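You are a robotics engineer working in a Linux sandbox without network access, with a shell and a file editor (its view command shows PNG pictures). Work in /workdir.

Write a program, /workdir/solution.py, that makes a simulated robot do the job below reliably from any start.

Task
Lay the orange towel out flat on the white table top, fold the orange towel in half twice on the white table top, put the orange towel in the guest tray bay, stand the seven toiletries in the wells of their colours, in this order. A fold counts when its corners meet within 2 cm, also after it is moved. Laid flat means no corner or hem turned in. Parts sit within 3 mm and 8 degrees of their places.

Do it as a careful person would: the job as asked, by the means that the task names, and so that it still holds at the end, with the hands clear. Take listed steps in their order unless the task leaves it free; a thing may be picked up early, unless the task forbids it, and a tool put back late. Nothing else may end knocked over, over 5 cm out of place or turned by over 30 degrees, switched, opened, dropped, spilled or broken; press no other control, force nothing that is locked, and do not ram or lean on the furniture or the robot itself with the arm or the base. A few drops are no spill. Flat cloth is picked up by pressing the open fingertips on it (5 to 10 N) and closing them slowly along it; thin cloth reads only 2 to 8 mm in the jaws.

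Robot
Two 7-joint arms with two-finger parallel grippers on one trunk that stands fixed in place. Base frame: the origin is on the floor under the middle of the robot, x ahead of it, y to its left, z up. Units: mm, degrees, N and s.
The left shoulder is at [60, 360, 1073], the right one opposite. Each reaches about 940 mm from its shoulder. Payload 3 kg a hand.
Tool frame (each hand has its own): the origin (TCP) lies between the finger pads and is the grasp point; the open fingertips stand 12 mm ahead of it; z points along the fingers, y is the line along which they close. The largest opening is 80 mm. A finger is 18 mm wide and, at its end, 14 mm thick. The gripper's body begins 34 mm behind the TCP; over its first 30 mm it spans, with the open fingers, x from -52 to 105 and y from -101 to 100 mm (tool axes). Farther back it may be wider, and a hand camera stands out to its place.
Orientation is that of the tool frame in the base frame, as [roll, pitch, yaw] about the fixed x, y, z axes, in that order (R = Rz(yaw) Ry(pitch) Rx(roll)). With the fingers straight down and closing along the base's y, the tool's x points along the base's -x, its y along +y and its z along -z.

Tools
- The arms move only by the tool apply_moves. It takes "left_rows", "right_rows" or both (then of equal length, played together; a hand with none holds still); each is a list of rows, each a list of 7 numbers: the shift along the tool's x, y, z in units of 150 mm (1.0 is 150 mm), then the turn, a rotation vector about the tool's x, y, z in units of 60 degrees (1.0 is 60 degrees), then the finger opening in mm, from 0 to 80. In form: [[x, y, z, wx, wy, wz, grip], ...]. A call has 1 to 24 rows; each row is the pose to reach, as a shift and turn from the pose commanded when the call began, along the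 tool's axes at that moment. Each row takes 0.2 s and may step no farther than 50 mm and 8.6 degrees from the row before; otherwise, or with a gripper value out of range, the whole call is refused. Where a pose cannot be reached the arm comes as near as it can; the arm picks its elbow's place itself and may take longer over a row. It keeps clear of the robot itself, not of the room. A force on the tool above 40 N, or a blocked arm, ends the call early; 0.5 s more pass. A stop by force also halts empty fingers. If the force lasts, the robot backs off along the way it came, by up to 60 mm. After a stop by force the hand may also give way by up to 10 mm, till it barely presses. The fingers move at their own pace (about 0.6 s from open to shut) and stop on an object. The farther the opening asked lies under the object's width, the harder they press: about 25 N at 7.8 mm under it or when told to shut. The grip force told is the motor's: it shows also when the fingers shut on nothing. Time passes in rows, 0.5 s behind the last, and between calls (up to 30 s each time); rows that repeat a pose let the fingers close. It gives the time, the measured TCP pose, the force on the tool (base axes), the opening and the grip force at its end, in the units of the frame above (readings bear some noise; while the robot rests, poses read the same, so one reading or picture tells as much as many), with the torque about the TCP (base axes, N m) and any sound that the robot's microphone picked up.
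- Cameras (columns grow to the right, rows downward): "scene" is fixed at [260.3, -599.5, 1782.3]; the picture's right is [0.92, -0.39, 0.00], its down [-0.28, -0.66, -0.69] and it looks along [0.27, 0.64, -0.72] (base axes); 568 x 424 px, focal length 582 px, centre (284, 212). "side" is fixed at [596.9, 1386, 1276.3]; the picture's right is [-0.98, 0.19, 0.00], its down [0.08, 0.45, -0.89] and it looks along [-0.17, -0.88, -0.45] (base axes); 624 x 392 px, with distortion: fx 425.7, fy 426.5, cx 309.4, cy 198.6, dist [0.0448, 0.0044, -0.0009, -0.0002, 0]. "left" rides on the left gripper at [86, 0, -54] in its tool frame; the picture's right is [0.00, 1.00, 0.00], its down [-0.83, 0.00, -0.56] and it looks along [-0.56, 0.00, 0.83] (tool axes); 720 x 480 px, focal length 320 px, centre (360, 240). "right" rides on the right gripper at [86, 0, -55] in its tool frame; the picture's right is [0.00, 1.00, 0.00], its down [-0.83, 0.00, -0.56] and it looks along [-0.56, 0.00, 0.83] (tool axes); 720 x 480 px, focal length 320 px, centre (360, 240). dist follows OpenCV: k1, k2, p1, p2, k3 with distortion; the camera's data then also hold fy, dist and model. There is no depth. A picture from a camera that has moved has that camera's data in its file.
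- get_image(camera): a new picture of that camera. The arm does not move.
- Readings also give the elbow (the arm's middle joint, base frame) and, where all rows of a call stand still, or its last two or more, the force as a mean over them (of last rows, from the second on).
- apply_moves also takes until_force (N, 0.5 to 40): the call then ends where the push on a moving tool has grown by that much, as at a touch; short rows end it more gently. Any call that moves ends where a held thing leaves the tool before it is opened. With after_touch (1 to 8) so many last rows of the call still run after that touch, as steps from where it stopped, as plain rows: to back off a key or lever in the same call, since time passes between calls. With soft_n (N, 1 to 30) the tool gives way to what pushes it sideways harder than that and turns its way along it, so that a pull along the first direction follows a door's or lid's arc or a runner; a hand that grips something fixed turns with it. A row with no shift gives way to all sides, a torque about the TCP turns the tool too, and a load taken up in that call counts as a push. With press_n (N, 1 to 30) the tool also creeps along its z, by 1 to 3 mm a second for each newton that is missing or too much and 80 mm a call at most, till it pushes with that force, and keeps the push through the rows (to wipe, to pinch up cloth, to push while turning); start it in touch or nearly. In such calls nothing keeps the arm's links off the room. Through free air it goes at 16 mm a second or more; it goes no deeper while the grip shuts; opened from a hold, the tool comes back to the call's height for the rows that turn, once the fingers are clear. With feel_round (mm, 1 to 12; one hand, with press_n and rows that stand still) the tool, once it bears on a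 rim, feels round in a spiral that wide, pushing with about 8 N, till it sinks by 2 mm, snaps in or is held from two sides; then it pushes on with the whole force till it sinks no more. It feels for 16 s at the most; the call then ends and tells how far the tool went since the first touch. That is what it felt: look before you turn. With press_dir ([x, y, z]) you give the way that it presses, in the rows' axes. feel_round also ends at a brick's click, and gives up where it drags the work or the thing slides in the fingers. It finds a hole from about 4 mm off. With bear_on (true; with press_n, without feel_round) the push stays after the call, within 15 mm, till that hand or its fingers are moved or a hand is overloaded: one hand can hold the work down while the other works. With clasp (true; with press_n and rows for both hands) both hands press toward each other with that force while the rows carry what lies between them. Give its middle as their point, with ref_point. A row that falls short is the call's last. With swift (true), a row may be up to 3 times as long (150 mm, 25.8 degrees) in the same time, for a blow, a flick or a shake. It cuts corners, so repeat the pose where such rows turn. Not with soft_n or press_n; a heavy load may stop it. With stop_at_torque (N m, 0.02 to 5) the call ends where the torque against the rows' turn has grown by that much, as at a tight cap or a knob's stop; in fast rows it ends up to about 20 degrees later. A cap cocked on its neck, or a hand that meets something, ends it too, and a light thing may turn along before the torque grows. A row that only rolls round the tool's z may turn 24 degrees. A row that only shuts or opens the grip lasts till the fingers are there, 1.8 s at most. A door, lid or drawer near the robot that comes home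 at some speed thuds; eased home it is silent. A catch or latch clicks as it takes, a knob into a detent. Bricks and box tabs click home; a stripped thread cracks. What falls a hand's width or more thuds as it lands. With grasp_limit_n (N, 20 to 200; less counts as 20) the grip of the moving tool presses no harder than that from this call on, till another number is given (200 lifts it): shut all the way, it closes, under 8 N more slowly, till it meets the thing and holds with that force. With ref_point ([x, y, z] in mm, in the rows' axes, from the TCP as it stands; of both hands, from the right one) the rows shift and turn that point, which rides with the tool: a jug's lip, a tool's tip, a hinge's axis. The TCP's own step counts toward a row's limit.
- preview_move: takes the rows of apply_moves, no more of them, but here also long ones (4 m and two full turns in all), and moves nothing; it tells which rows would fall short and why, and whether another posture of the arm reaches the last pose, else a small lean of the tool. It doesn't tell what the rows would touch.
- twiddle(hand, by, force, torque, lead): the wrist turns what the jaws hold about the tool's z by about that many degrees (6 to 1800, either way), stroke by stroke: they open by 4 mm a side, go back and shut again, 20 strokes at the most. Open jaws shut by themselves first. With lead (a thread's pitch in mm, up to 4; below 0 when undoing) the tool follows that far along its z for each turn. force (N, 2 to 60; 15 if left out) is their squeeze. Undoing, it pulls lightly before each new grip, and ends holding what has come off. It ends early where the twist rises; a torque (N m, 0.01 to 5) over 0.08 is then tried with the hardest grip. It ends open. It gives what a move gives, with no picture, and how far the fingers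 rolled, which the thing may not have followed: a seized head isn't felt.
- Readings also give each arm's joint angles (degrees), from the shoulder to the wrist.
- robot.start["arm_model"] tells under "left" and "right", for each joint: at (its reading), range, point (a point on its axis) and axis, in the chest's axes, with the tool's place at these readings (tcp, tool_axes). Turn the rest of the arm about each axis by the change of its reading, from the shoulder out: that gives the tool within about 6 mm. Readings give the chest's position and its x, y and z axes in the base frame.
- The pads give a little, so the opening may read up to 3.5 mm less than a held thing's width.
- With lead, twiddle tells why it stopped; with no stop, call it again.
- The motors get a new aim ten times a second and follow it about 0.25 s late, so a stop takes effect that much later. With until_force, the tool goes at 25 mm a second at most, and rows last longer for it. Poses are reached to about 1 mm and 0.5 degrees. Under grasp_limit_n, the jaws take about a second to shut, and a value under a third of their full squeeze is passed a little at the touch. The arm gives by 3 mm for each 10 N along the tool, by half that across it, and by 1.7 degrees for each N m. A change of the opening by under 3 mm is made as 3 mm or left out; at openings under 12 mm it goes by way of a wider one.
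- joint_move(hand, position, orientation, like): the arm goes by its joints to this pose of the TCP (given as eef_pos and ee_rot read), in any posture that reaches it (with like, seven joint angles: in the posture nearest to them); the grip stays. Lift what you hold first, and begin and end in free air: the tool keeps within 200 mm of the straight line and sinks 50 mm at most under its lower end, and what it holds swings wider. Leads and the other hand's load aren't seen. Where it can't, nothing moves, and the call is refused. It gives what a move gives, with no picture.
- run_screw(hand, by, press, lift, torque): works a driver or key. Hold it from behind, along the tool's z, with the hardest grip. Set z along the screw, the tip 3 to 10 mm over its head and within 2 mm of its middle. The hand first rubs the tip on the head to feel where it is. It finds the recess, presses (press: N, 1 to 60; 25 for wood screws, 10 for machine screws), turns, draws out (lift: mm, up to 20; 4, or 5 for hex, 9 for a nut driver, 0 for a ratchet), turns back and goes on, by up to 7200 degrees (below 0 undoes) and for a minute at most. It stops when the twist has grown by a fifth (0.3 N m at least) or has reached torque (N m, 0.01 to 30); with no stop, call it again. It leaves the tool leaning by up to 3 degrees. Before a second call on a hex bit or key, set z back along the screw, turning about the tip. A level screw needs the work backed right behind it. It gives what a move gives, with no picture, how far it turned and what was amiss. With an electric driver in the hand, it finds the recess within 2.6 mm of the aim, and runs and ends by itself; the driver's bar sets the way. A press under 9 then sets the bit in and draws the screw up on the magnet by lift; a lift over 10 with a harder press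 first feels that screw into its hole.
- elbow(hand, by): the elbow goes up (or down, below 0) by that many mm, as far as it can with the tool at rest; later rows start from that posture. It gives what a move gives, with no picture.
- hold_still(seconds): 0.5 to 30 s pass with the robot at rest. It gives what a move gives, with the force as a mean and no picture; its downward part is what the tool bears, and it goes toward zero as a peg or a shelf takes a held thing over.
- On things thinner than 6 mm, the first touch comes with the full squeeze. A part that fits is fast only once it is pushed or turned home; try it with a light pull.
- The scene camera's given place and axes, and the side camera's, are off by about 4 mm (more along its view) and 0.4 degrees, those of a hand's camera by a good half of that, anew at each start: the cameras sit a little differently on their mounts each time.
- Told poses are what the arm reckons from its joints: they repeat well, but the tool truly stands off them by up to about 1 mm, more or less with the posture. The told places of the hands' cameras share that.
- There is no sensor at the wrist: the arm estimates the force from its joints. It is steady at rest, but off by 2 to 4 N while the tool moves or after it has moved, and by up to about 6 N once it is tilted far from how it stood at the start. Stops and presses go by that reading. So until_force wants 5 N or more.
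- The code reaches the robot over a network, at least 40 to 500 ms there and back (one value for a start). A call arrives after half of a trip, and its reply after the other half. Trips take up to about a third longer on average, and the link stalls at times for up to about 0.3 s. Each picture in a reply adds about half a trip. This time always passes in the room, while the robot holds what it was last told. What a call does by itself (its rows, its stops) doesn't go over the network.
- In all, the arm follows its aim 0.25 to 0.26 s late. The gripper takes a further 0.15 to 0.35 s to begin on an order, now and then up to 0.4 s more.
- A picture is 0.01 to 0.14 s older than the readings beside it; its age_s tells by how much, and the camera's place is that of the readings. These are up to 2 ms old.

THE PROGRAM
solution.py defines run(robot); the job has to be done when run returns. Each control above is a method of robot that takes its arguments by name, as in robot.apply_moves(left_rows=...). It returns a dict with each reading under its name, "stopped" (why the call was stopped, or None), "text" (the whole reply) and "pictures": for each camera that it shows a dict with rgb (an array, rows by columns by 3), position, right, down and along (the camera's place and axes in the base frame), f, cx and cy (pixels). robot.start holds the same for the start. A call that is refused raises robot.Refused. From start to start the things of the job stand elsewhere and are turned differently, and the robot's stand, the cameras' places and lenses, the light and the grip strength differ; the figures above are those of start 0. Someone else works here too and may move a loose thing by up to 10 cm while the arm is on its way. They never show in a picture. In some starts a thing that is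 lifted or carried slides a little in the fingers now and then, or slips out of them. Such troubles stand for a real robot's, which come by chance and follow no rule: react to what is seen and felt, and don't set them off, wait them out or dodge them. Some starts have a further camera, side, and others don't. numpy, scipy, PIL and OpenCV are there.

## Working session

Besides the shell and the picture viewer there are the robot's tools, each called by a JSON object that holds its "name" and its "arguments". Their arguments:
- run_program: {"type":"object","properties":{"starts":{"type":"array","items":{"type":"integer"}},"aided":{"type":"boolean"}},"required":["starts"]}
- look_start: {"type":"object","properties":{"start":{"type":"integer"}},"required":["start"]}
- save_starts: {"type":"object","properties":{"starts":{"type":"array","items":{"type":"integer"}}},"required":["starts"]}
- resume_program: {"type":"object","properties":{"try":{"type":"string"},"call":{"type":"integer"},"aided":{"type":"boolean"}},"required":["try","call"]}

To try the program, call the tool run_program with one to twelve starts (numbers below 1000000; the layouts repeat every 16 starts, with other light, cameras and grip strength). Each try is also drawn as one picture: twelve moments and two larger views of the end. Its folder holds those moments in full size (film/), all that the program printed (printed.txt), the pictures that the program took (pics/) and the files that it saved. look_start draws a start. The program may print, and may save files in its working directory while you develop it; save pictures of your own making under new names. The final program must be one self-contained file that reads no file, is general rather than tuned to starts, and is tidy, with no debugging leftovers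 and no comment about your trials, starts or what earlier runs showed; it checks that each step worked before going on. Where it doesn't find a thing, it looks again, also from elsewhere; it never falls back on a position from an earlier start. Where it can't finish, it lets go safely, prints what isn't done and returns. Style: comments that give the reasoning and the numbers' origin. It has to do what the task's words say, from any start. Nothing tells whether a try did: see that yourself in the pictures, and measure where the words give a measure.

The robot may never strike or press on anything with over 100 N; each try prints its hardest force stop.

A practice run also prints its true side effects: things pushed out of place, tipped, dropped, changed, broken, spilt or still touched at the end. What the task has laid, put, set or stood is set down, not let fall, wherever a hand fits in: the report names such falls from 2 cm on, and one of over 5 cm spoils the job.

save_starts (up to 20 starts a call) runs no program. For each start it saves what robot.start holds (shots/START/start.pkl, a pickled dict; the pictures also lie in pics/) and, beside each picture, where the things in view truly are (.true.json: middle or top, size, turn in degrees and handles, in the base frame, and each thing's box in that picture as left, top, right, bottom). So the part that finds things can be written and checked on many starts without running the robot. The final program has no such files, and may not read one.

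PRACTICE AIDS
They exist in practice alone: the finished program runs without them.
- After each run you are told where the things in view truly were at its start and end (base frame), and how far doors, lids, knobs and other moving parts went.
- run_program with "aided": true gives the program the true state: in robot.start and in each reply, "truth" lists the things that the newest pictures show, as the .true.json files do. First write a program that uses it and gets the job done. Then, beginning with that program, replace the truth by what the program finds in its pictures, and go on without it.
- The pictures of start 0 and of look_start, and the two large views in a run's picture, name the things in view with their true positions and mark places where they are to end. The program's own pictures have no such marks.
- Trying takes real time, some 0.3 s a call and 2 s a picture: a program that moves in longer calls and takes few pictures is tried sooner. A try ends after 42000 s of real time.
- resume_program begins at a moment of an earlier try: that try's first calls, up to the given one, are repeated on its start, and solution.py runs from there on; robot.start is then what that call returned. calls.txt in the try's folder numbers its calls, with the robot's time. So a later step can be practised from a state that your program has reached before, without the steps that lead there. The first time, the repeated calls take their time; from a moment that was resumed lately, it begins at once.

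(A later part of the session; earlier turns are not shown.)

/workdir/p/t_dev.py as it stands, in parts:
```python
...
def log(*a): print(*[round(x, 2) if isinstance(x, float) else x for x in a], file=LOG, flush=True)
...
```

{"name": "run_program", "arguments": {"starts": [48,49,50,51,52,53,54,55,56,61,58,63], "aided": true}}

```text
start 48: the program ran to its end; ended at 441 s after 167 calls; force stops 0; side effects: none; picture: runs/032_start48/film.png
truly, at the start (base frame, mm): orange towel middle [484.0, 465.0, 763.0], its own corners [[431.0, 429.0, 743.0], [515.0, 356.0, 743.0], [553.0, 605.0, 744.0], [407.0, 439.0, 764.0]], 25% lying open; white table top top [565.0, 340.0, 740.0], turned -90.0 degrees; guest tray bay top [440.0, 82.0, 746.0], turned -90.0 degrees; green shampoo miniature middle [745.0, 290.0, 782.0], turned -40.0 degrees; yellow conditioner miniature middle [667.0, 104.0, 782.0], turned -113.0 degrees; blue shower gel miniature middle [776.0, 357.0, 777.0], turned -121.0 degrees; pink body lotion miniature middle [739.0, -56.0, 777.0], turned 66.0 degrees; purple bath foam miniature middle [757.0, 182.0, 785.0], turned 69.0 degrees; white hand wash miniature middle [750.0, 7.0, 779.0], turned 64.0 degrees; red face cream pot middle [652.0, -20.0, 765.0], turned -83.0 degrees
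truly, at the end (base frame, mm): orange towel middle [441.0, 589.0, 751.0], its own corners [[317.0, 348.0, 745.0], [536.0, 393.0, 743.0], [548.0, 855.0, 749.0], [440.0, 629.0, 747.0]], 52% lying open; white table top top [565.0, 340.0, 740.0], turned -90.0 degrees; guest tray bay top [440.0, 82.0, 746.0], turned -90.0 degrees; green shampoo miniature middle [745.0, 290.0, 782.0], turned -40.0 degrees; yellow conditioner miniature middle [667.0, 104.0, 782.0], turned -113.0 degrees; blue shower gel miniature middle [776.0, 357.0, 777.0], turned -121.0 degrees; pink body lotion miniature middle [739.0, -56.0, 777.0], turned 66.0 degrees; purple bath foam miniature middle [757.0, 182.0, 785.0], turned 69.0 degrees; white hand wash miniature middle [750.0, 7.0, 779.0], turned 64.0 degrees; red face cream pot middle [652.0, -20.0, 765.0], turned -83.0 degrees; folded pyjama top middle [487.0, 1093.0, 771.0], turned -89.0 degrees; folded pyjama top middle [490.0, 1097.0, 750.0], turned -91.0 degrees; bamboo guest tray middle [440.0, 50.0, 753.0], turned -90.0 degrees
FAIL Trouble('the towel could not be laid flat')

start 49: the program ran to its end; ended at 338 s after 118 calls; force stops 1, the hardest at 40 N; side effects: none; picture: runs/032_start49/film.png
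truly, at the start (base frame, mm): orange towel middle [577.0, 56.0, 762.0], its own corners [[526.0, 19.0, 743.0], [616.0, -50.0, 744.0], [628.0, 205.0, 744.0], [507.0, 12.0, 760.0]], 25% lying open; white table top top [665.0, -60.0, 740.0], turned -90.0 degrees; guest tray bay top [540.0, -318.0, 746.0], turned -90.0 degrees; green shampoo miniature middle [824.0, -285.0, 782.0], turned -127.0 degrees; yellow conditioner miniature middle [835.0, -74.0, 782.0], turned 84.0 degrees; blue shower gel miniature middle [728.0, -164.0, 777.0], turned 76.0 degrees; pink body lotion miniature middle [848.0, -455.0, 777.0], turned 170.0 degrees; purple bath foam miniature middle [841.0, -349.0, 785.0], turned -29.0 degrees; white hand wash miniature middle [888.0, -296.0, 779.0], turned -32.0 degrees; red face cream pot middle [749.0, -223.0, 765.0], turned 104.0 degrees; bamboo guest tray middle [540.0, -350.0, 753.0], turned -90.0 degrees; hand towel middle [932.0, -105.0, 965.0], its own corners [[937.0, -246.0, 828.0], [944.0, 35.0, 835.0], [924.0, 27.0, 853.0], [924.0, -244.0, 859.0]], 8% lying open
truly, at the end (base frame, mm): orange towel middle [547.0, 222.0, 743.0], its own corners [[395.0, -12.0, 743.0], [690.0, -17.0, 743.0], [690.0, 461.0, 746.0], [396.0, 453.0, 752.0]], 100% lying open; white table top top [665.0, -60.0, 740.0], turned -90.0 degrees; guest tray bay top [540.0, -318.0, 746.0], turned -90.0 degrees; green shampoo miniature middle [824.0, -285.0, 782.0], turned -127.0 degrees; yellow conditioner miniature middle [835.0, -74.0, 782.0], turned 84.0 degrees; blue shower gel miniature middle [728.0, -164.0, 777.0], turned 76.0 degrees; pink body lotion miniature middle [848.0, -455.0, 777.0], turned 170.0 degrees; purple bath foam miniature middle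 [841.0, -349.0, 785.0], turned -29.0 degrees; white hand wash miniature middle [888.0, -296.0, 779.0], turned -32.0 degrees; red face cream pot middle [749.0, -223.0, 765.0], turned 104.0 degrees; folded pyjama top middle [587.0, 693.0, 771.0], turned -89.0 degrees; folded pyjama top middle [590.0, 698.0, 750.0], turned -91.0 degrees; bamboo guest tray middle [540.0, -350.0, 753.0], turned -90.0 degrees
FAIL Trouble('the towel could not be laid flat')

start 50: the program ran to its end; ended at 171 s after 67 calls; force stops 0; side effects: none; picture: runs/032_start50/film.png
truly, at the start (base frame, mm): orange towel middle [484.0, 142.0, 763.0], its own corners [[437.0, 98.0, 743.0], [525.0, 34.0, 745.0], [534.0, 290.0, 744.0], [413.0, 103.0, 769.0]], 25% lying open; white table top top [565.0, 40.0, 740.0], turned -90.0 degrees; guest tray bay top [440.0, -218.0, 746.0], turned -90.0 degrees; green shampoo miniature middle [712.0, 6.0, 782.0], turned -133.0 degrees; yellow conditioner miniature middle [801.0, -186.0, 782.0], turned 49.0 degrees; blue shower gel miniature middle [690.0, -220.0, 777.0], turned 156.0 degrees; pink body lotion miniature middle [605.0, -490.0, 777.0], turned 99.0 degrees; purple bath foam miniature middle [830.0, -397.0, 785.0], turned -3.0 degrees; white hand wash miniature middle [547.0, -37.0, 779.0], turned -98.0 degrees; red face cream pot middle [719.0, -88.0, 765.0], turned -110.0 degrees; hand towel middle [832.0, -6.0, 965.0], its own corners [[837.0, -146.0, 828.0], [844.0, 135.0, 835.0], [824.0, 127.0, 853.0], [824.0, -144.0, 859.0]], 8% lying open; bamboo guest tray middle [440.0, -250.0, 753.0], turned -90.0 degrees
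truly, at the end (base frame, mm): orange towel middle [451.0, 350.0, 743.0], its own corners [[299.0, 115.0, 743.0], [594.0, 112.0, 744.0], [592.0, 590.0, 744.0], [298.0, 584.0, 744.0]], 99% lying open; white table top top [565.0, 40.0, 740.0], turned -90.0 degrees; guest tray bay top [440.0, -218.0, 746.0], turned -90.0 degrees; green shampoo miniature middle [712.0, 6.0, 782.0], turned -133.0 degrees; yellow conditioner miniature middle [801.0, -186.0, 782.0], turned 49.0 degrees; blue shower gel miniature middle [690.0, -220.0, 777.0], turned 156.0 degrees; pink body lotion miniature middle [605.0, -490.0, 777.0], turned 99.0 degrees; purple bath foam miniature middle [830.0, -397.0, 785.0], turned -3.0 degrees; white hand wash miniature middle [547.0, -37.0, 779.0], turned -98.0 degrees; red face cream pot middle [719.0, -88.0, 765.0], turned -110.0 degrees
flat 67 170.4 0.99

start 51: the program ran to its end; ended at 288 s after 100 calls; force stops 1, the hardest at 40 N; side effects: none; picture: runs/032_start51/film.png
truly, at the start (base frame, mm): orange towel middle [516.0, 138.0, 760.0], its own corners [[472.0, 92.0, 743.0], [566.0, 33.0, 743.0], [570.0, 287.0, 744.0], [370.0, 145.0, 743.0]], 28% lying open; white table top top [665.0, -60.0, 740.0], turned -90.0 degrees; guest tray bay top [540.0, -318.0, 746.0], turned -90.0 degrees; green shampoo miniature middle [726.0, -159.0, 782.0], turned -86.0 degrees; yellow conditioner miniature middle [851.0, -419.0, 782.0], turned 165.0 degrees; blue shower gel miniature middle [804.0, -509.0, 777.0], turned 176.0 degrees; pink body lotion miniature middle [779.0, -266.0, 777.0], turned 24.0 degrees; purple bath foam miniature middle [597.0, -134.0, 785.0], turned -25.0 degrees; white hand wash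 miniature middle [806.0, 4.0, 779.0], turned 126.0 degrees; red face cream pot middle [760.0, -107.0, 765.0], turned -13.0 degrees; bamboo guest tray middle [540.0, -350.0, 753.0], turned -90.0 degrees; hand towel middle [932.0, -105.0, 965.0], its own corners [[937.0, -246.0, 828.0], [944.0, 35.0, 835.0], [924.0, 27.0, 853.0], [924.0, -244.0, 859.0]], 8% lying open
truly, at the end (base frame, mm): orange towel middle [518.0, 256.0, 743.0], its own corners [[369.0, 21.0, 743.0], [661.0, 18.0, 743.0], [658.0, 495.0, 743.0], [363.0, 488.0, 748.0]], 98% lying open; white table top top [665.0, -60.0, 740.0], turned -90.0 degrees; guest tray bay top [540.0, -318.0, 746.0], turned -90.0 degrees; green shampoo miniature middle [726.0, -159.0, 782.0], turned -86.0 degrees; yellow conditioner miniature middle [851.0, -419.0, 782.0], turned 165.0 degrees; blue shower gel miniature middle [804.0, -509.0, 777.0], turned 176.0 degrees; pink body lotion miniature middle [779.0, -266.0, 777.0], turned 24.0 degrees; purple bath foam miniature middle [597.0, -134.0, 785.0], turned -25.0 degrees; white hand wash miniature middle [806.0, 4.0, 779.0], turned 126.0 degrees; red face cream pot middle [760.0, -107.0, 765.0], turned -13.0 degrees; folded pyjama top middle [587.0, 693.0, 771.0], turned -89.0 degrees; folded pyjama top middle [590.0, 698.0, 750.0], turned -91.0 degrees; bamboo guest tray middle [540.0, -350.0, 753.0], turned -90.0 degrees
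FAIL Trouble('the towel could not be laid flat')

start 52: the program ran to its end; ended at 37 s after 19 calls; force stops 0; side effects: gt bath foam is still touched; picture: runs/032_start52/film.png
truly, at the start (base frame, mm): orange towel middle [546.0, 115.0, 761.0], its own corners [[492.0, 69.0, 743.0], [594.0, 17.0, 743.0], [601.0, 267.0, 744.0], [427.0, 85.0, 743.0]], 27% lying open; white table top top [615.0, -10.0, 740.0], turned -90.0 degrees; guest tray bay top [490.0, -268.0, 746.0], turned -90.0 degrees; green shampoo miniature middle [695.0, -14.0, 782.0], turned -179.0 degrees; yellow conditioner miniature middle [671.0, -111.0, 782.0], turned 55.0 degrees; blue shower gel miniature middle [787.0, -310.0, 777.0], turned 160.0 degrees; pink body lotion miniature middle [589.0, -523.0, 777.0], turned 6.0 degrees; purple bath foam miniature middle [720.0, 46.0, 785.0], turned 2.0 degrees; white hand wash miniature middle [787.0, 59.0, 779.0], turned -153.0 degrees; red face cream pot middle [775.0, -203.0, 765.0], turned -80.0 degrees; bamboo guest tray middle [490.0, -300.0, 753.0], turned -90.0 degrees; hand towel middle [882.0, -56.0, 965.0], its own corners [[887.0, -196.0, 828.0], [894.0, 85.0, 835.0], [874.0, 77.0, 853.0], [874.0, -194.0, 859.0]], 8% lying open
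truly, at the end (base frame, mm): orange towel middle [546.0, 115.0, 761.0], its own corners [[492.0, 69.0, 743.0], [594.0, 17.0, 743.0], [601.0, 267.0, 744.0], [427.0, 85.0, 743.0]], 27% lying open; white table top top [615.0, -10.0, 740.0], turned -90.0 degrees; guest tray bay top [490.0, -268.0, 746.0], turned -90.0 degrees; green shampoo miniature middle [695.0, -14.0, 782.0], turned -179.0 degrees; yellow conditioner miniature middle [671.0, -111.0, 782.0], turned 55.0 degrees; blue shower gel miniature middle [787.0, -310.0, 777.0], turned 160.0 degrees; pink body lotion miniature middle [589.0, -523.0, 777.0], turned 6.0 degrees; purple bath foam miniature middle [720.0, 45.0, 785.0], turned 2.0 degrees; white hand wash miniature middle [787.0, 59.0, 779.0], turned -153.0 degrees; red face cream pot middle [775.0, -203.0, 765.0], turned -80.0 degrees; hand towel middle [882.0, -56.0, 965.0], its own corners [[887.0, -196.0, 828.0], [894.0, 85.0, 835.0], [874.0, 77.0, 853.0], [874.0, -194.0, 859.0]], 8% lying open; bamboo guest tray middle [490.0, -300.0, 753.0], turned -90.0 degrees
FAIL Trouble('no free spot for a bottle')

start 53: the program ran to its end; ended at 179 s after 63 calls; force stops 0; side effects: none; picture: runs/032_start53/film.png
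truly, at the start (base frame, mm): orange towel middle [497.0, 103.0, 764.0], its own corners [[428.0, 78.0, 743.0], [514.0, -4.0, 743.0], [567.0, 233.0, 743.0], [391.0, 95.0, 743.0]], 24% lying open; white table top top [565.0, 40.0, 740.0], turned -90.0 degrees; guest tray bay top [440.0, -218.0, 746.0], turned -90.0 degrees; green shampoo miniature middle [753.0, -338.0, 782.0], turned -30.0 degrees; yellow conditioner miniature middle [803.0, -104.0, 782.0], turned -153.0 degrees; blue shower gel miniature middle [732.0, 40.0, 777.0], turned 66.0 degrees; pink body lotion miniature middle [702.0, -224.0, 777.0], turned -154.0 degrees; purple bath foam miniature middle [773.0, -182.0, 785.0], turned -51.0 degrees; white hand wash miniature middle [596.0, -59.0, 779.0], turned -47.0 degrees; red face cream pot middle [818.0, -257.0, 765.0], turned 159.0 degrees; bamboo guest tray middle [440.0, -250.0, 753.0], turned -90.0 degrees; hand towel middle [832.0, -6.0, 965.0], its own corners [[837.0, -146.0, 828.0], [844.0, 134.0, 835.0], [824.0, 126.0, 853.0], [824.0, -144.0, 859.0]], 8% lying open
truly, at the end (base frame, mm): orange towel middle [460.0, 340.0, 743.0], its own corners [[306.0, 107.0, 743.0], [600.0, 100.0, 744.0], [604.0, 577.0, 743.0], [309.0, 574.0, 746.0]], 100% lying open; white table top top [565.0, 40.0, 740.0], turned -90.0 degrees; guest tray bay top [440.0, -218.0, 746.0], turned -90.0 degrees; green shampoo miniature middle [753.0, -338.0, 782.0], turned -30.0 degrees; yellow conditioner miniature middle [803.0, -104.0, 782.0], turned -153.0 degrees; blue shower gel miniature middle [732.0, 40.0, 777.0], turned 66.0 degrees; pink body lotion miniature middle [702.0, -224.0, 777.0], turned -154.0 degrees; purple bath foam miniature middle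 [773.0, -182.0, 785.0], turned -51.0 degrees; white hand wash miniature middle [596.0, -59.0, 779.0], turned -47.0 degrees; red face cream pot middle [818.0, -257.0, 765.0], turned 159.0 degrees
flat 63 178.8 1.0

start 54: the program ran to its end; ended at 207 s after 72 calls; force stops 0; side effects: none; picture: runs/032_start54/film.png
truly, at the start (base frame, mm): orange towel middle [567.0, 154.0, 758.0], its own corners [[503.0, 118.0, 743.0], [579.0, 35.0, 743.0], [664.0, 288.0, 744.0], [428.0, 244.0, 744.0]], 32% lying open; white table top top [665.0, -60.0, 740.0], turned -90.0 degrees; guest tray bay top [540.0, -318.0, 746.0], turned -90.0 degrees; green shampoo miniature middle [929.0, -421.0, 782.0], turned -34.0 degrees; yellow conditioner miniature middle [826.0, -351.0, 782.0], turned 142.0 degrees; blue shower gel miniature middle [820.0, -219.0, 777.0], turned -80.0 degrees; pink body lotion miniature middle [745.0, -366.0, 777.0], turned 168.0 degrees; purple bath foam miniature middle [738.0, -484.0, 785.0], turned -38.0 degrees; white hand wash miniature middle [706.0, -134.0, 779.0], turned -15.0 degrees; red face cream pot middle [831.0, -423.0, 765.0], turned 140.0 degrees; bamboo guest tray middle [540.0, -350.0, 753.0], turned -90.0 degrees; hand towel middle [932.0, -106.0, 965.0], its own corners [[937.0, -246.0, 828.0], [944.0, 34.0, 835.0], [924.0, 26.0, 853.0], [924.0, -244.0, 859.0]], 8% lying open
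truly, at the end (base frame, mm): orange towel middle [550.0, 253.0, 743.0], its own corners [[704.0, 20.0, 743.0], [412.0, 14.0, 743.0], [403.0, 492.0, 746.0], [700.0, 488.0, 743.0]], 98% lying open; white table top top [665.0, -60.0, 740.0], turned -90.0 degrees; guest tray bay top [540.0, -318.0, 746.0], turned -90.0 degrees; green shampoo miniature middle [929.0, -421.0, 782.0], turned -34.0 degrees; yellow conditioner miniature middle [826.0, -351.0, 782.0], turned 142.0 degrees; blue shower gel miniature middle [820.0, -219.0, 777.0], turned -80.0 degrees; pink body lotion miniature middle [745.0, -366.0, 777.0], turned 168.0 degrees; purple bath foam miniature middle [738.0, -484.0, 785.0], turned -38.0 degrees; white hand wash miniature middle [706.0, -134.0, 779.0], turned -15.0 degrees; red face cream pot middle [831.0, -423.0, 765.0], turned 140.0 degrees
flat 72 206.6 0.98

start 55: the program ran to its end; ended at 258 s after 87 calls; force stops 0; side effects: none; picture: runs/032_start55/film.png
truly, at the start (base frame, mm): orange towel middle [614.0, 132.0, 762.0], its own corners [[567.0, 91.0, 743.0], [654.0, 28.0, 746.0], [674.0, 274.0, 744.0], [499.0, 113.0, 747.0]], 25% lying open; white table top top [665.0, 40.0, 740.0], turned -90.0 degrees; guest tray bay top [540.0, -218.0, 746.0], turned -90.0 degrees; green shampoo miniature middle [776.0, -479.0, 782.0], turned 21.0 degrees; yellow conditioner miniature middle [830.0, -80.0, 782.0], turned -157.0 degrees; blue shower gel miniature middle [708.0, -464.0, 777.0], turned -96.0 degrees; pink body lotion miniature middle [887.0, -230.0, 777.0], turned -93.0 degrees; purple bath foam miniature middle [627.0, -34.0, 785.0], turned -129.0 degrees; white hand wash miniature middle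 [833.0, -169.0, 779.0], turned 66.0 degrees; red face cream pot middle [844.0, -293.0, 765.0], turned 17.0 degrees; bamboo guest tray middle [540.0, -250.0, 753.0], turned -90.0 degrees; hand towel middle [932.0, -5.0, 965.0], its own corners [[937.0, -146.0, 828.0], [944.0, 135.0, 835.0], [924.0, 127.0, 853.0], [924.0, -144.0, 859.0]], 8% lying open
truly, at the end (base frame, mm): orange towel middle [522.0, 350.0, 743.0], its own corners [[370.0, 116.0, 743.0], [662.0, 113.0, 743.0], [663.0, 590.0, 743.0], [368.0, 583.0, 743.0]], 99% lying open; white table top top [665.0, 40.0, 740.0], turned -90.0 degrees; guest tray bay top [540.0, -218.0, 746.0], turned -90.0 degrees; green shampoo miniature middle [776.0, -479.0, 782.0], turned 21.0 degrees; yellow conditioner miniature middle [830.0, -80.0, 782.0], turned -157.0 degrees; blue shower gel miniature middle [708.0, -464.0, 777.0], turned -96.0 degrees; pink body lotion miniature middle [887.0, -230.0, 777.0], turned -93.0 degrees; purple bath foam miniature middle [627.0, -34.0, 785.0], turned -129.0 degrees; white hand wash miniature middle [833.0, -169.0, 779.0], turned 66.0 degrees; red face cream pot middle [844.0, -293.0, 765.0], turned 17.0 degrees
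flat 87 257.4 0.99

start 56: the program ran to its end; ended at 213 s after 88 calls; force stops 0; side effects: none; picture: runs/032_start56/film.png
truly, at the start (base frame, mm): orange towel middle [489.0, 142.0, 761.0], its own corners [[402.0, 111.0, 743.0], [507.0, 34.0, 743.0], [617.0, 247.0, 743.0], [377.0, 255.0, 744.0]], 28% lying open; white table top top [615.0, -60.0, 740.0], turned -90.0 degrees; guest tray bay top [490.0, -318.0, 746.0], turned -90.0 degrees; green shampoo miniature middle [695.0, -290.0, 782.0], turned 138.0 degrees; yellow conditioner miniature middle [801.0, -334.0, 782.0], turned -166.0 degrees; blue shower gel miniature middle [737.0, -470.0, 777.0], turned 0.0 degrees; pink body lotion miniature middle [712.0, -64.0, 777.0], turned 33.0 degrees; purple bath foam miniature middle [696.0, -402.0, 785.0], turned 43.0 degrees; white hand wash miniature middle [754.0, 17.0, 779.0], turned -45.0 degrees; red face cream pot middle [862.0, -495.0, 765.0], turned 133.0 degrees; folded pyjama top middle [537.0, 693.0, 771.0], turned -89.0 degrees; folded pyjama top middle [540.0, 698.0, 750.0], turned -91.0 degrees
truly, at the end (base frame, mm): orange towel middle [464.0, 256.0, 743.0], its own corners [[324.0, 15.0, 743.0], [619.0, 25.0, 743.0], [614.0, 492.0, 743.0], [322.0, 493.0, 747.0]], 99% lying open; white table top top [615.0, -60.0, 740.0], turned -90.0 degrees; guest tray bay top [490.0, -318.0, 746.0], turned -90.0 degrees; green shampoo miniature middle [695.0, -290.0, 782.0], turned 138.0 degrees; yellow conditioner miniature middle [801.0, -334.0, 782.0], turned -166.0 degrees; blue shower gel miniature middle [737.0, -470.0, 777.0], turned 0.0 degrees; pink body lotion miniature middle [712.0, -64.0, 777.0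], turned 33.0 degrees; purple bath foam miniature middle [696.0, -402.0, 785.0], turned 43.0 degrees; white hand wash miniature middle [754.0, 17.0, 779.0], turned -45.0 degrees; red face cream pot middle [862.0, -495.0, 765.0], turned 133.0 degrees; bamboo guest tray middle [490.0, -350.0, 753.0], turned -90.0 degrees
flat 88 212.4 0.99

start 61: the program ran to its end; ended at 162 s after 68 calls; force stops 2, the hardest at 58 N; side effects: none; picture: runs/032_start61/film.png
truly, at the start (base frame, mm): orange towel middle [437.0, 68.0, 761.0], its own corners [[392.0, 23.0, 743.0], [488.0, -34.0, 743.0], [490.0, 213.0, 743.0], [302.0, 36.0, 743.0]], 26% lying open; white table top top [565.0, -60.0, 740.0], turned -90.0 degrees; guest tray bay top [440.0, -318.0, 746.0], turned -90.0 degrees; green shampoo miniature middle [531.0, -156.0, 782.0], turned -26.0 degrees; yellow conditioner miniature middle [736.0, -282.0, 782.0], turned 133.0 degrees; blue shower gel miniature middle [674.0, -188.0, 777.0], turned -104.0 degrees; pink body lotion miniature middle [644.0, -401.0, 777.0], turned -47.0 degrees; purple bath foam miniature middle [639.0, -243.0, 785.0], turned -13.0 degrees; white hand wash miniature middle [827.0, -463.0, 779.0], turned 36.0 degrees; red face cream pot middle [671.0, -116.0, 765.0], turned 155.0 degrees; hand towel middle [832.0, -106.0, 965.0], its own corners [[837.0, -246.0, 828.0], [844.0, 35.0, 835.0], [824.0, 27.0, 853.0], [824.0, -244.0, 859.0]], 8% lying open; bamboo guest tray middle [440.0, -350.0, 753.0], turned -90.0 degrees
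truly, at the end (base frame, mm): orange towel middle [461.0, 255.0, 743.0], its own corners [[321.0, 14.0, 743.0], [615.0, 26.0, 743.0], [613.0, 484.0, 755.0], [330.0, 489.0, 751.0]], 96% lying open; white table top top [565.0, -60.0, 740.0], turned -90.0 degrees; guest tray bay top [440.0, -318.0, 746.0], turned -90.0 degrees; green shampoo miniature middle [531.0, -156.0, 782.0], turned -26.0 degrees; yellow conditioner miniature middle [736.0, -282.0, 782.0], turned 133.0 degrees; blue shower gel miniature middle [674.0, -188.0, 777.0], turned -104.0 degrees; pink body lotion miniature middle [644.0, -401.0, 777.0], turned -47.0 degrees; purple bath foam miniature middle [639.0, -243.0, 785.0], turned -13.0 degrees; white hand wash miniature middle [827.0, -463.0, 779.0], turned 36.0 degrees; red face cream pot middle [671.0, -116.0, 765.0], turned 155.0 degrees; bamboo guest tray middle [440.0, -350.0, 753.0], turned -90.0 degrees
flat 68 161.4 0.96

start 58: the program ran to its end; ended at 142 s after 55 calls; force stops 0; side effects: none; picture: runs/032_start58/film.png
truly, at the start (base frame, mm): orange towel middle [689.0, 71.0, 762.0], its own corners [[625.0, 48.0, 743.0], [682.0, -41.0, 744.0], [805.0, 195.0, 744.0], [581.0, 98.0, 763.0]], 27% lying open; white table top top [715.0, -60.0, 740.0], turned -90.0 degrees; guest tray bay top [590.0, -318.0, 746.0], turned -90.0 degrees; green shampoo miniature middle [793.0, -366.0, 782.0], turned -135.0 degrees; yellow conditioner miniature middle [883.0, -309.0, 782.0], turned 124.0 degrees; blue shower gel miniature middle [889.0, -125.0, 777.0], turned 74.0 degrees; pink body lotion miniature middle [838.0, -205.0, 777.0], turned -99.0 degrees; purple bath foam miniature middle [856.0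, -439.0, 785.0], turned -33.0 degrees; white hand wash miniature middle [716.0, -174.0, 779.0], turned -153.0 degrees; red face cream pot middle [788.0, -57.0, 765.0], turned 176.0 degrees; bamboo guest tray middle [590.0, -350.0, 753.0], turned -90.0 degrees
truly, at the end (base frame, mm): orange towel middle [576.0, 252.0, 743.0], its own corners [[418.0, 23.0, 743.0], [707.0, 11.0, 743.0], [723.0, 489.0, 743.0], [426.0, 485.0, 743.0]], 98% lying open; white table top top [715.0, -60.0, 740.0], turned -90.0 degrees; guest tray bay top [590.0, -318.0, 746.0], turned -90.0 degrees; green shampoo miniature middle [793.0, -366.0, 782.0], turned -135.0 degrees; yellow conditioner miniature middle [883.0, -309.0, 782.0], turned 124.0 degrees; blue shower gel miniature middle [889.0, -125.0, 777.0], turned 74.0 degrees; pink body lotion miniature middle [838.0, -205.0, 777.0], turned -99.0 degrees; purple bath foam miniature middle [856.0, -439.0, 785.0], turned -33.0 degrees; white hand wash miniature middle [716.0, -174.0, 779.0], turned -153.0 degrees; red face cream pot middle [788.0, -57.0, 765.0], turned 176.0 degrees
flat 55 142.0 0.98

start 63: the program ran to its end; ended at 63 s after 34 calls; force stops 0; side effects: gt shampoo is still touched; picture: runs/032_start63/film.png
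truly, at the start (base frame, mm): orange towel middle [579.0, 184.0, 762.0], its own corners [[517.0, 164.0, 743.0], [573.0, 72.0, 743.0], [686.0, 301.0, 744.0], [466.0, 198.0, 757.0]], 27% lying open; white table top top [615.0, 90.0, 740.0], turned -90.0 degrees; guest tray bay top [490.0, -168.0, 746.0], turned -90.0 degrees; green shampoo miniature middle [721.0, 183.0, 782.0], turned -132.0 degrees; yellow conditioner miniature middle [785.0, -152.0, 782.0], turned -107.0 degrees; blue shower gel miniature middle [856.0, -142.0, 777.0], turned -179.0 degrees; pink body lotion miniature middle [711.0, -226.0, 777.0], turned 49.0 degrees; purple bath foam miniature middle [829.0, -368.0, 785.0], turned -43.0 degrees; white hand wash miniature middle [773.0, 50.0, 779.0], turned 143.0 degrees; red face cream pot middle [699.0, 54.0, 765.0], turned 82.0 degrees; bamboo guest tray middle [490.0, -200.0, 753.0], turned -90.0 degrees
truly, at the end (base frame, mm): orange towel middle [579.0, 184.0, 762.0], its own corners [[517.0, 164.0, 743.0], [573.0, 72.0, 743.0], [686.0, 301.0, 744.0], [466.0, 199.0, 757.0]], 27% lying open; white table top top [615.0, 90.0, 740.0], turned -90.0 degrees; guest tray bay top [490.0, -168.0, 746.0], turned -90.0 degrees; green shampoo miniature middle [721.0, 183.0, 782.0], turned -132.0 degrees; yellow conditioner miniature middle [785.0, -152.0, 782.0], turned -107.0 degrees; blue shower gel miniature middle [856.0, -142.0, 777.0], turned -179.0 degrees; pink body lotion miniature middle [711.0, -226.0, 777.0], turned 49.0 degrees; purple bath foam miniature middle [829.0, -368.0, 785.0], turned -43.0 degrees; white hand wash miniature middle [773.0, 50.0, 779.0], turned 143.0 degrees; red face cream pot middle [699.0, 54.0, 765.0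], turned 82.0 degrees; hand towel middle [882.0, 44.0, 965.0], its own corners [[887.0, -96.0, 828.0], [894.0, 185.0, 835.0], [874.0, 177.0, 853.0], [874.0, -94.0, 859.0]], 8% lying open; bamboo guest tray middle [490.0, -200.0, 753.0], turned -90.0 degrees
FAIL Trouble('no free spot for a bottle')
```

```bash
cd /workdir && cat > om.py <<'E'
import sys,cv2,numpy as np,glob,os
# om.py run width maxcols [first] [starts...]: one row of outline pictures per start
run,w,cols,first=sys.argv[1],int(sys.argv[2]),int(sys.argv[3]),int(sys.argv[4])
ds=[f'runs/{run}_start{s}' for s in sys.argv[5:]] or sorted(glob.glob(f'runs/{run}_start*'))
rows=[]; h=int(w*520/700)
for d in ds:
    fs=sorted(glob.glob(d+'/o_*.jpg')); fs=fs[first:][:cols]; r=[]
    if not fs: continue
    for f in fs:
        im=cv2.resize(cv2.imread(f),(w,h),interpolation=cv2.INTER_AREA); lab=d.split('start')[1]+' '+os.path.basename(f)[2:-4]
        cv2.putText(im,lab,(3,14),0,.5,(0,0,0),3); cv2.putText(im,lab,(3,14),0,.5,(0,255,255),1); r.append(im)
    rows.append(np.hstack(r+[np.zeros((h,w,3),np.uint8)]*(cols-len(r))))
cv2.imwrite('v/m.jpg',np.vstack(rows),[cv2.IMWRITE_JPEG_QUALITY,88])
E
python3 om.py 032 220 9 1 48 49 50 51 53 54 55 56 58 61; grep -h "TROUBLE\|limit" runs/032_start*/log.txt | cut -c1-200
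```

```text
TROUBLE the arm fell short of its aim
TROUBLE the arm fell short of its aim
TROUBLE the fingers missed the towel
TROUBLE the arm fell short of its aim
TROUBLE the fingers missed the towel
[63] apply 4s t=176.0 {'press_n': 7} L [661.5 434.3 752.5] [ 180.    0. -108.] F [-1.   0.2  0.8] gap 3.6 [ 20  45 -26 110  34  33  42] row 3 (left hand): the force on the tool passed its limit at 40 
TROUBLE the arm was stopped: stopped in row 3 (left hand): the force on the tool passed its limit at 40 N (the readings are from after the stop); the commanded pose is now the measured one
[31] apply 6s t=75.2 {'press_n': 7} L [637.8 535.3 752.2] [ 180.   -0. -136.] F [-1.3  0.1  2.3] gap 3.3 [ -8  40  -9 112  12  28  19] row 3 (left hand): the force on the tool passed its limit at 40 N
TROUBLE the arm was stopped: stopped in row 3 (left hand): the force on the tool passed its limit at 40 N (the readings are from after the stop); the commanded pose is now the measured one
TROUBLE no free spot for a bottle
TROUBLE the fingers missed the towel
TROUBLE the fingers missed the towel
TROUBLE the towel slipped from the fingers
[36] apply 4s t=85.6 {'press_n': 7} L [321.1 512.2 755.4] [-180.  -30.  132.] F [-2.5 -2.7 -1.1] gap 11.5 [ -9  17 -14 158 -58  29 -14] row 3 (left hand): the force on the tool passed its limit at 40 
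TROUBLE the arm was stopped: stopped in row 3 (left hand): the force on the tool passed its limit at 40 N (the readings are from after the stop); the commanded pose is now the measured one
[47] apply 4s t=110.5 {'press_n': 7} L [321.  499.1 755.2] [-180.  -30.  133.] F [-0.9 -2.9 -1. ] gap 3.7 [-25  17   3 158 -61  33  -9] row 3 (left hand): the force on the tool passed its limit at 58 
TROUBLE the arm was stopped: stopped in row 3 (left hand): the force on the tool passed its limit at 58 N (the readings are from after the stop); the commanded pose is now the measured one
TROUBLE no free spot for a bottle
```

View /workdir/v/m.jpg

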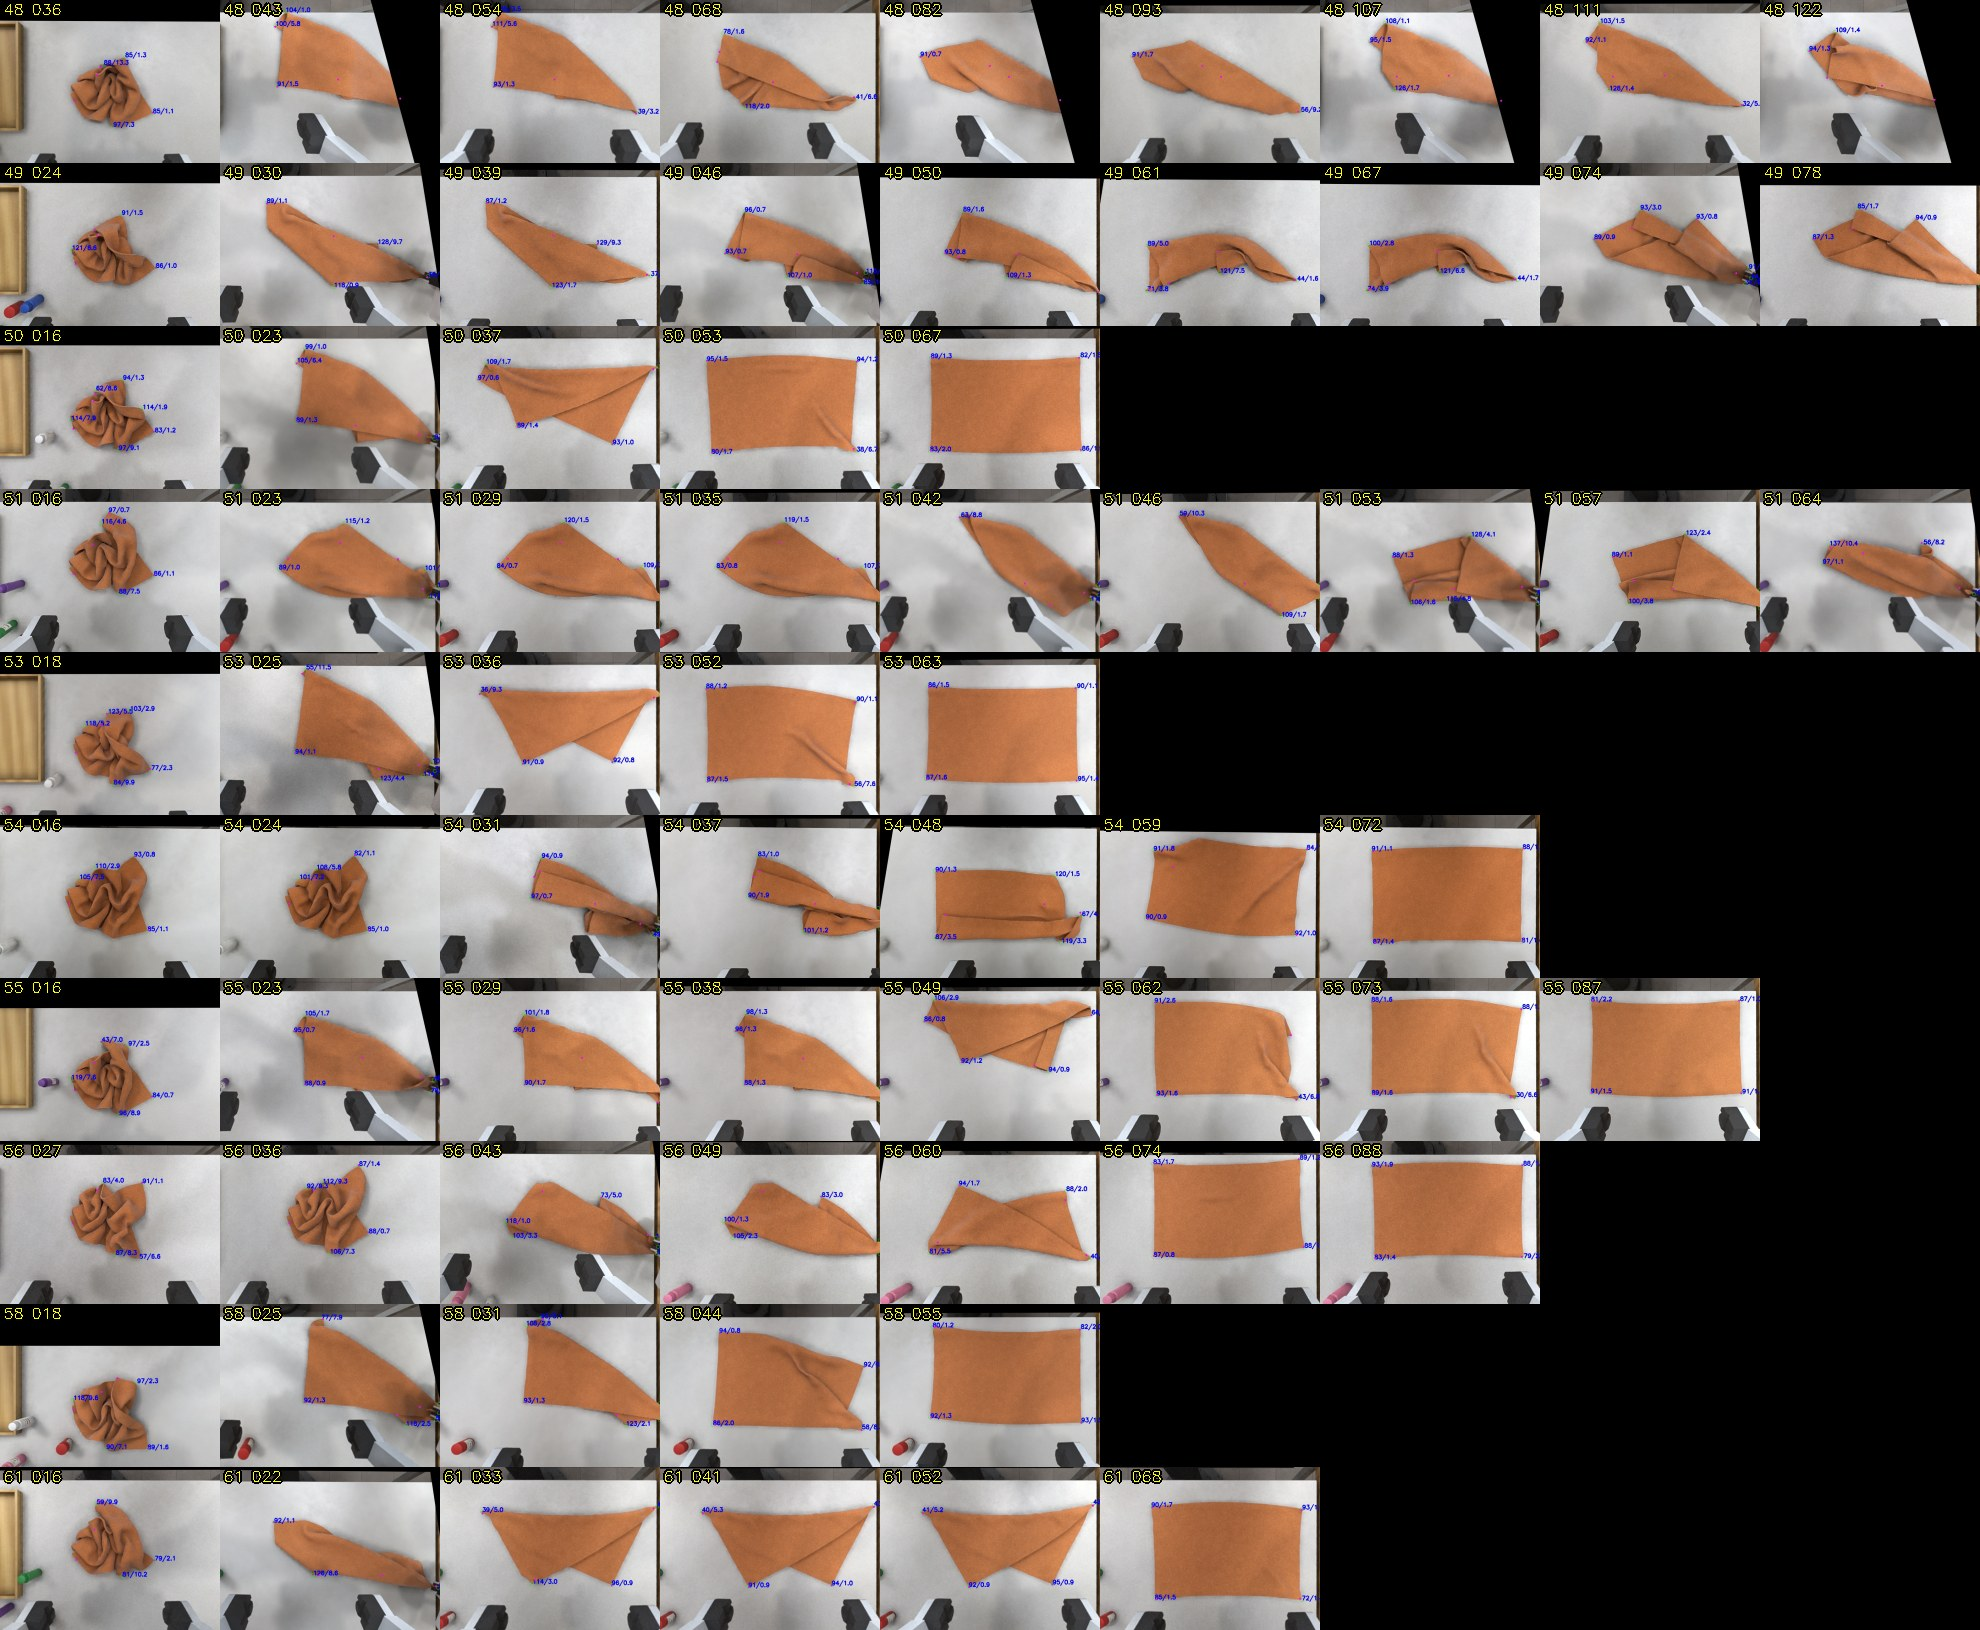

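```bash
cd /workdir && cat > lg.sh <<'E'
#!/bin/bash
# lg.sh run start from to : compact log between two calls
awk -v a=$3 -v b=$4 '/^\[[0-9]+\]/{n=substr($1,2)+0} n>=a&&n<=b' runs/$1_start$2/log.txt | grep -v "get_i" | sed -E 's/\[ +/[/g; s/  +/ /g; s/\.([] ])/\1/g; s/\(the readings.*//; s/apply [0-9]+s //' | cut -c1-${5:-230}
E
chmod +x lg.sh; ./lg.sh 032 61 33 38; ./lg.sh 032 54 16 24; ./lg.sh 032 56 27 34; grep -B2 "fell short" runs/032_start*/log.txt | cut -c1-330
```

```text
 outline [430.6 256 ] area 0.59 True [([317.0, 539.0], 40, 1.7), ([334.0, -19.0], 39, 5.0), ([564.0, 142.0], 114, 3.0), ([568.0, 393.0], 96, 0.9)]
 pair [317.4 538.8] [564 142] edge 0.98 cost 24.08
 pair [567.9 393.3] [334.2 -18.7] edge 0.52 cost 36.35
[34] t=82.5 L [322.1 510.1 826.1] [-180 -30 132] F [-1.4 -1.9 -0.2] gap 50.2 [-9 1 -12 162 -47 39 -26] R [542.2 154.8 821.2] [180 -0 -58] F [0.9 -0.5 -1.4] gap 50.2 [23 50 29 87 -30 50 -59] 
[35] t=84.1 L [321.4 509.8 757.2] [-180 -30 132] F [-1.9 -3 -1.4] gap 50.2 [-9 17 -13 158 -57 30 -15] R [542.2 155.2 755.7] [180 -0 -58] F [-0.8 -2.2 5.8] gap 50.2 [25 58 27 84 -32 46 -58] 
 TRUTH [[341, -17, 749], [575, 128, 743], [325, 527, 760], [570, 394, 743]] 0.59 762.0
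[36] t=85.6 {'press_n': 7} L [321.1 512.2 755.4] [-180 -30 132] F [-2.5 -2.7 -1.1] gap 11.5 [-9 17 -14 158 -58 29 -14] row 3 (left hand): the force on the tool passed its limit at 40 N 
 TRUTH [[341, -17, 749], [575, 128, 743], [314, 517, 755], [570, 394, 743]] 0.59 765.0
TROUBLE the arm was stopped: stopped in row 3 (left hand): the force on the tool passed its limit at 40 N 
[37] t=87.0 L [322.2 511.9 755.6] [-178 -0 132] F [-1.6 -1.3 -1 ] gap 3.1 [-40 17 -2 165 -45 0 -45] 
 TRUTH [[341, -16, 749], [575, 130, 743], [316, 519, 752], [570, 394, 743]] 0.59 775.0
[38] t=88.9 L [321.4 512.5 839.8] [-178 -0 132] F [-1.9 -0.4 -0.7] gap 25.1 [-60 -9 36 172 18 18 -90] 
 TRUTH [[341, -16, 749], [575, 130, 743], [320, 528, 755], [570, 394, 743]] 0.6 761.0
 outline [568.4 166.9] area 0.33 True [([465.0, 118.0], 110, 2.9), ([500.0, 69.0], 105, 7.5), ([666.0, 285.0], 85, 1.1), ([427.0, 242.0], 93, 0.8)]
[17] t=37.5 L [472.6 230.2 913.8] [-179 3 14] F [0.7 1.3 -1.4] gap 46.0 [8 -3 9 148 2 38 -151] 
[18] t=40.2 L [452.3 238.8 756.8] [-180 0 -9] F [1.7 1.1 -0.8] gap 40.0 [14 22 2 151 -7 7 -166] 
 TRUTH [[503, 118, 743], [579, 35, 743], [664, 288, 744], [428, 244, 743]] 0.32 797.0
[19] t=46.5 {'press_n': 7} L [452.9 238.4 755.9] [-180 -0 -9] F [2 1.4 6.9] gap 0.7 [13 22 2 151 -8 7 -166] 
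 TRUTH [[503, 118, 743], [579, 35, 743], [664, 288, 744], [423, 244, 743]] 0.3 797.0
TROUBLE the fingers missed the towel
[20] t=47.4 L [452.9 238.4 755.9] [-180 -0 -9] F [2 1.5 6.8] gap 0.7 [13 22 2 151 -8 7 -166] 
[21] t=50.3 L [451.6 238.8 838.2] [-180 0 -9] F [0.3 0.2 -2 ] gap 25.2 [8 6 8 154 -3 20 -170] 
 TRUTH [[503, 118, 743], [579, 35, 743], [664, 288, 744], [425, 245, 744]] 0.32 797.0
[22] t=55.8 L [594.6 177.8 1049.4] [-168 -19 148] F [0 2.4 -0.9] gap 71.2 [12 17 5 96 5 88 -14] 
[23] t=57.5 L [621.7 166 1079.8] [180 -26 -180] F [1 1.2 -0.9] gap 80.0 [15 26 2 80 6 100 17] 
 outline [568.5 166.9] area 0.33 True [([424.0, 243.0], 82, 1.1), ([469.0, 123.0], 108, 5.8), ([500.0, 68.0], 101, 7.2), ([666.0, 285.0], 85, 1.0)]
 outline [489.1 153.7] area 0.28 True [([607.0, 171.0], 87, 8.3), ([619.0, 246.0], 57, 6.6), ([379.0, 256.0], 91, 1.1), ([376.0, 130.0], 83, 4.0)]
[28] t=47.0 L [399 242 757.1] [-180 0 146] F [-0.4 0.7 1.7] gap 40.1 [5 19 6 158 -34 3 11] 
 TRUTH [[402, 111, 743], [507, 34, 743], [617, 247, 743], [377, 255, 743]] 0.28 800.0
[29] t=53.2 {'press_n': 7} L [399.2 241.9 755.8] [-180 0 146] F [-1.2 2 6.8] gap 4.3 [6 20 5 158 -34 3 11] 
 TRUTH [[402, 111, 743], [507, 34, 743], [617, 247, 743], [374, 257, 743]] 0.27 800.0
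[30] t=55.3 L [414.7 208.7 1053.4] [180 0 115] F [-1.3 0.2 0.2] gap 0.0 [-1 -30 23 149 13 60 -52] row 8 (left hand): the held thing left the tool
 TRUTH [[402, 111, 743], [507, 34, 743], [536, 285, 744], [322, 255, 743]] 0.32 797.0
[31] t=58.6 L [380.6 0.3 1300.3] [-180 0 70] F [1.3 -0.8 -0.8] gap 0.0 [12 -14 30 98 7 94 -68] 
[32] t=62.8 L [570 514.7 774.6] [-180 0 70] F [1 -0.4 2 ] gap 0.0 [-16 29 0 129 1 22 -128] 
TROUBLE the towel slipped from the fingers
[33] t=63.6 L [570.2 514.5 774.5] [-180 0 70] F [0.6 0.6 1.4] gap 0.0 [-16 29 0 129 1 22 -128] 
[34] t=65.7 L [569.9 514.3 859.6] [-180 0 70] F [0.2 0.2 -0.7] gap 25.0 [-17 17 0 131 0 32 -127] 
runs/032_start48/log.txt-     TRUTH [[279, 368, 743], [470, 374, 743], [508, 765, 768], [447, 567, 751]] 0.51 771.0
runs/032_start48/log.txt-['right hand out of reach, approached as far as the arm can: row 14 (row 14: the arm would meet the other arm; short by 18.0 mm and 8.0 degrees)']
runs/032_start48/log.txt:TROUBLE the arm fell short of its aim
--
runs/032_start48/log.txt-     TRUTH [[359, 439, 743], [391, 432, 748], [513, 769, 773], [457, 608, 749]] 0.38 788.0
runs/032_start48/log.txt-['right hand out of reach, approached as far as the arm can: row 15 (row 15: joint 1 at its end (1 is at the shoulder); short by 31.0 mm and 0.0 degrees)']
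runs/032_start48/log.txt:TROUBLE the arm fell short of its aim
--
runs/032_start48/log.txt-     TRUTH [[317, 348, 745], [536, 393, 743], [510, 765, 758], [440, 629, 747]] 0.5 777.0
runs/032_start48/log.txt-['right hand out of reach, approached as far as the arm can: row 24 (row 24: the arm would meet the other arm; short by 41.0 mm and 1.0 degrees)']
runs/032_start48/log.txt:TROUBLE the arm fell short of its aim
```

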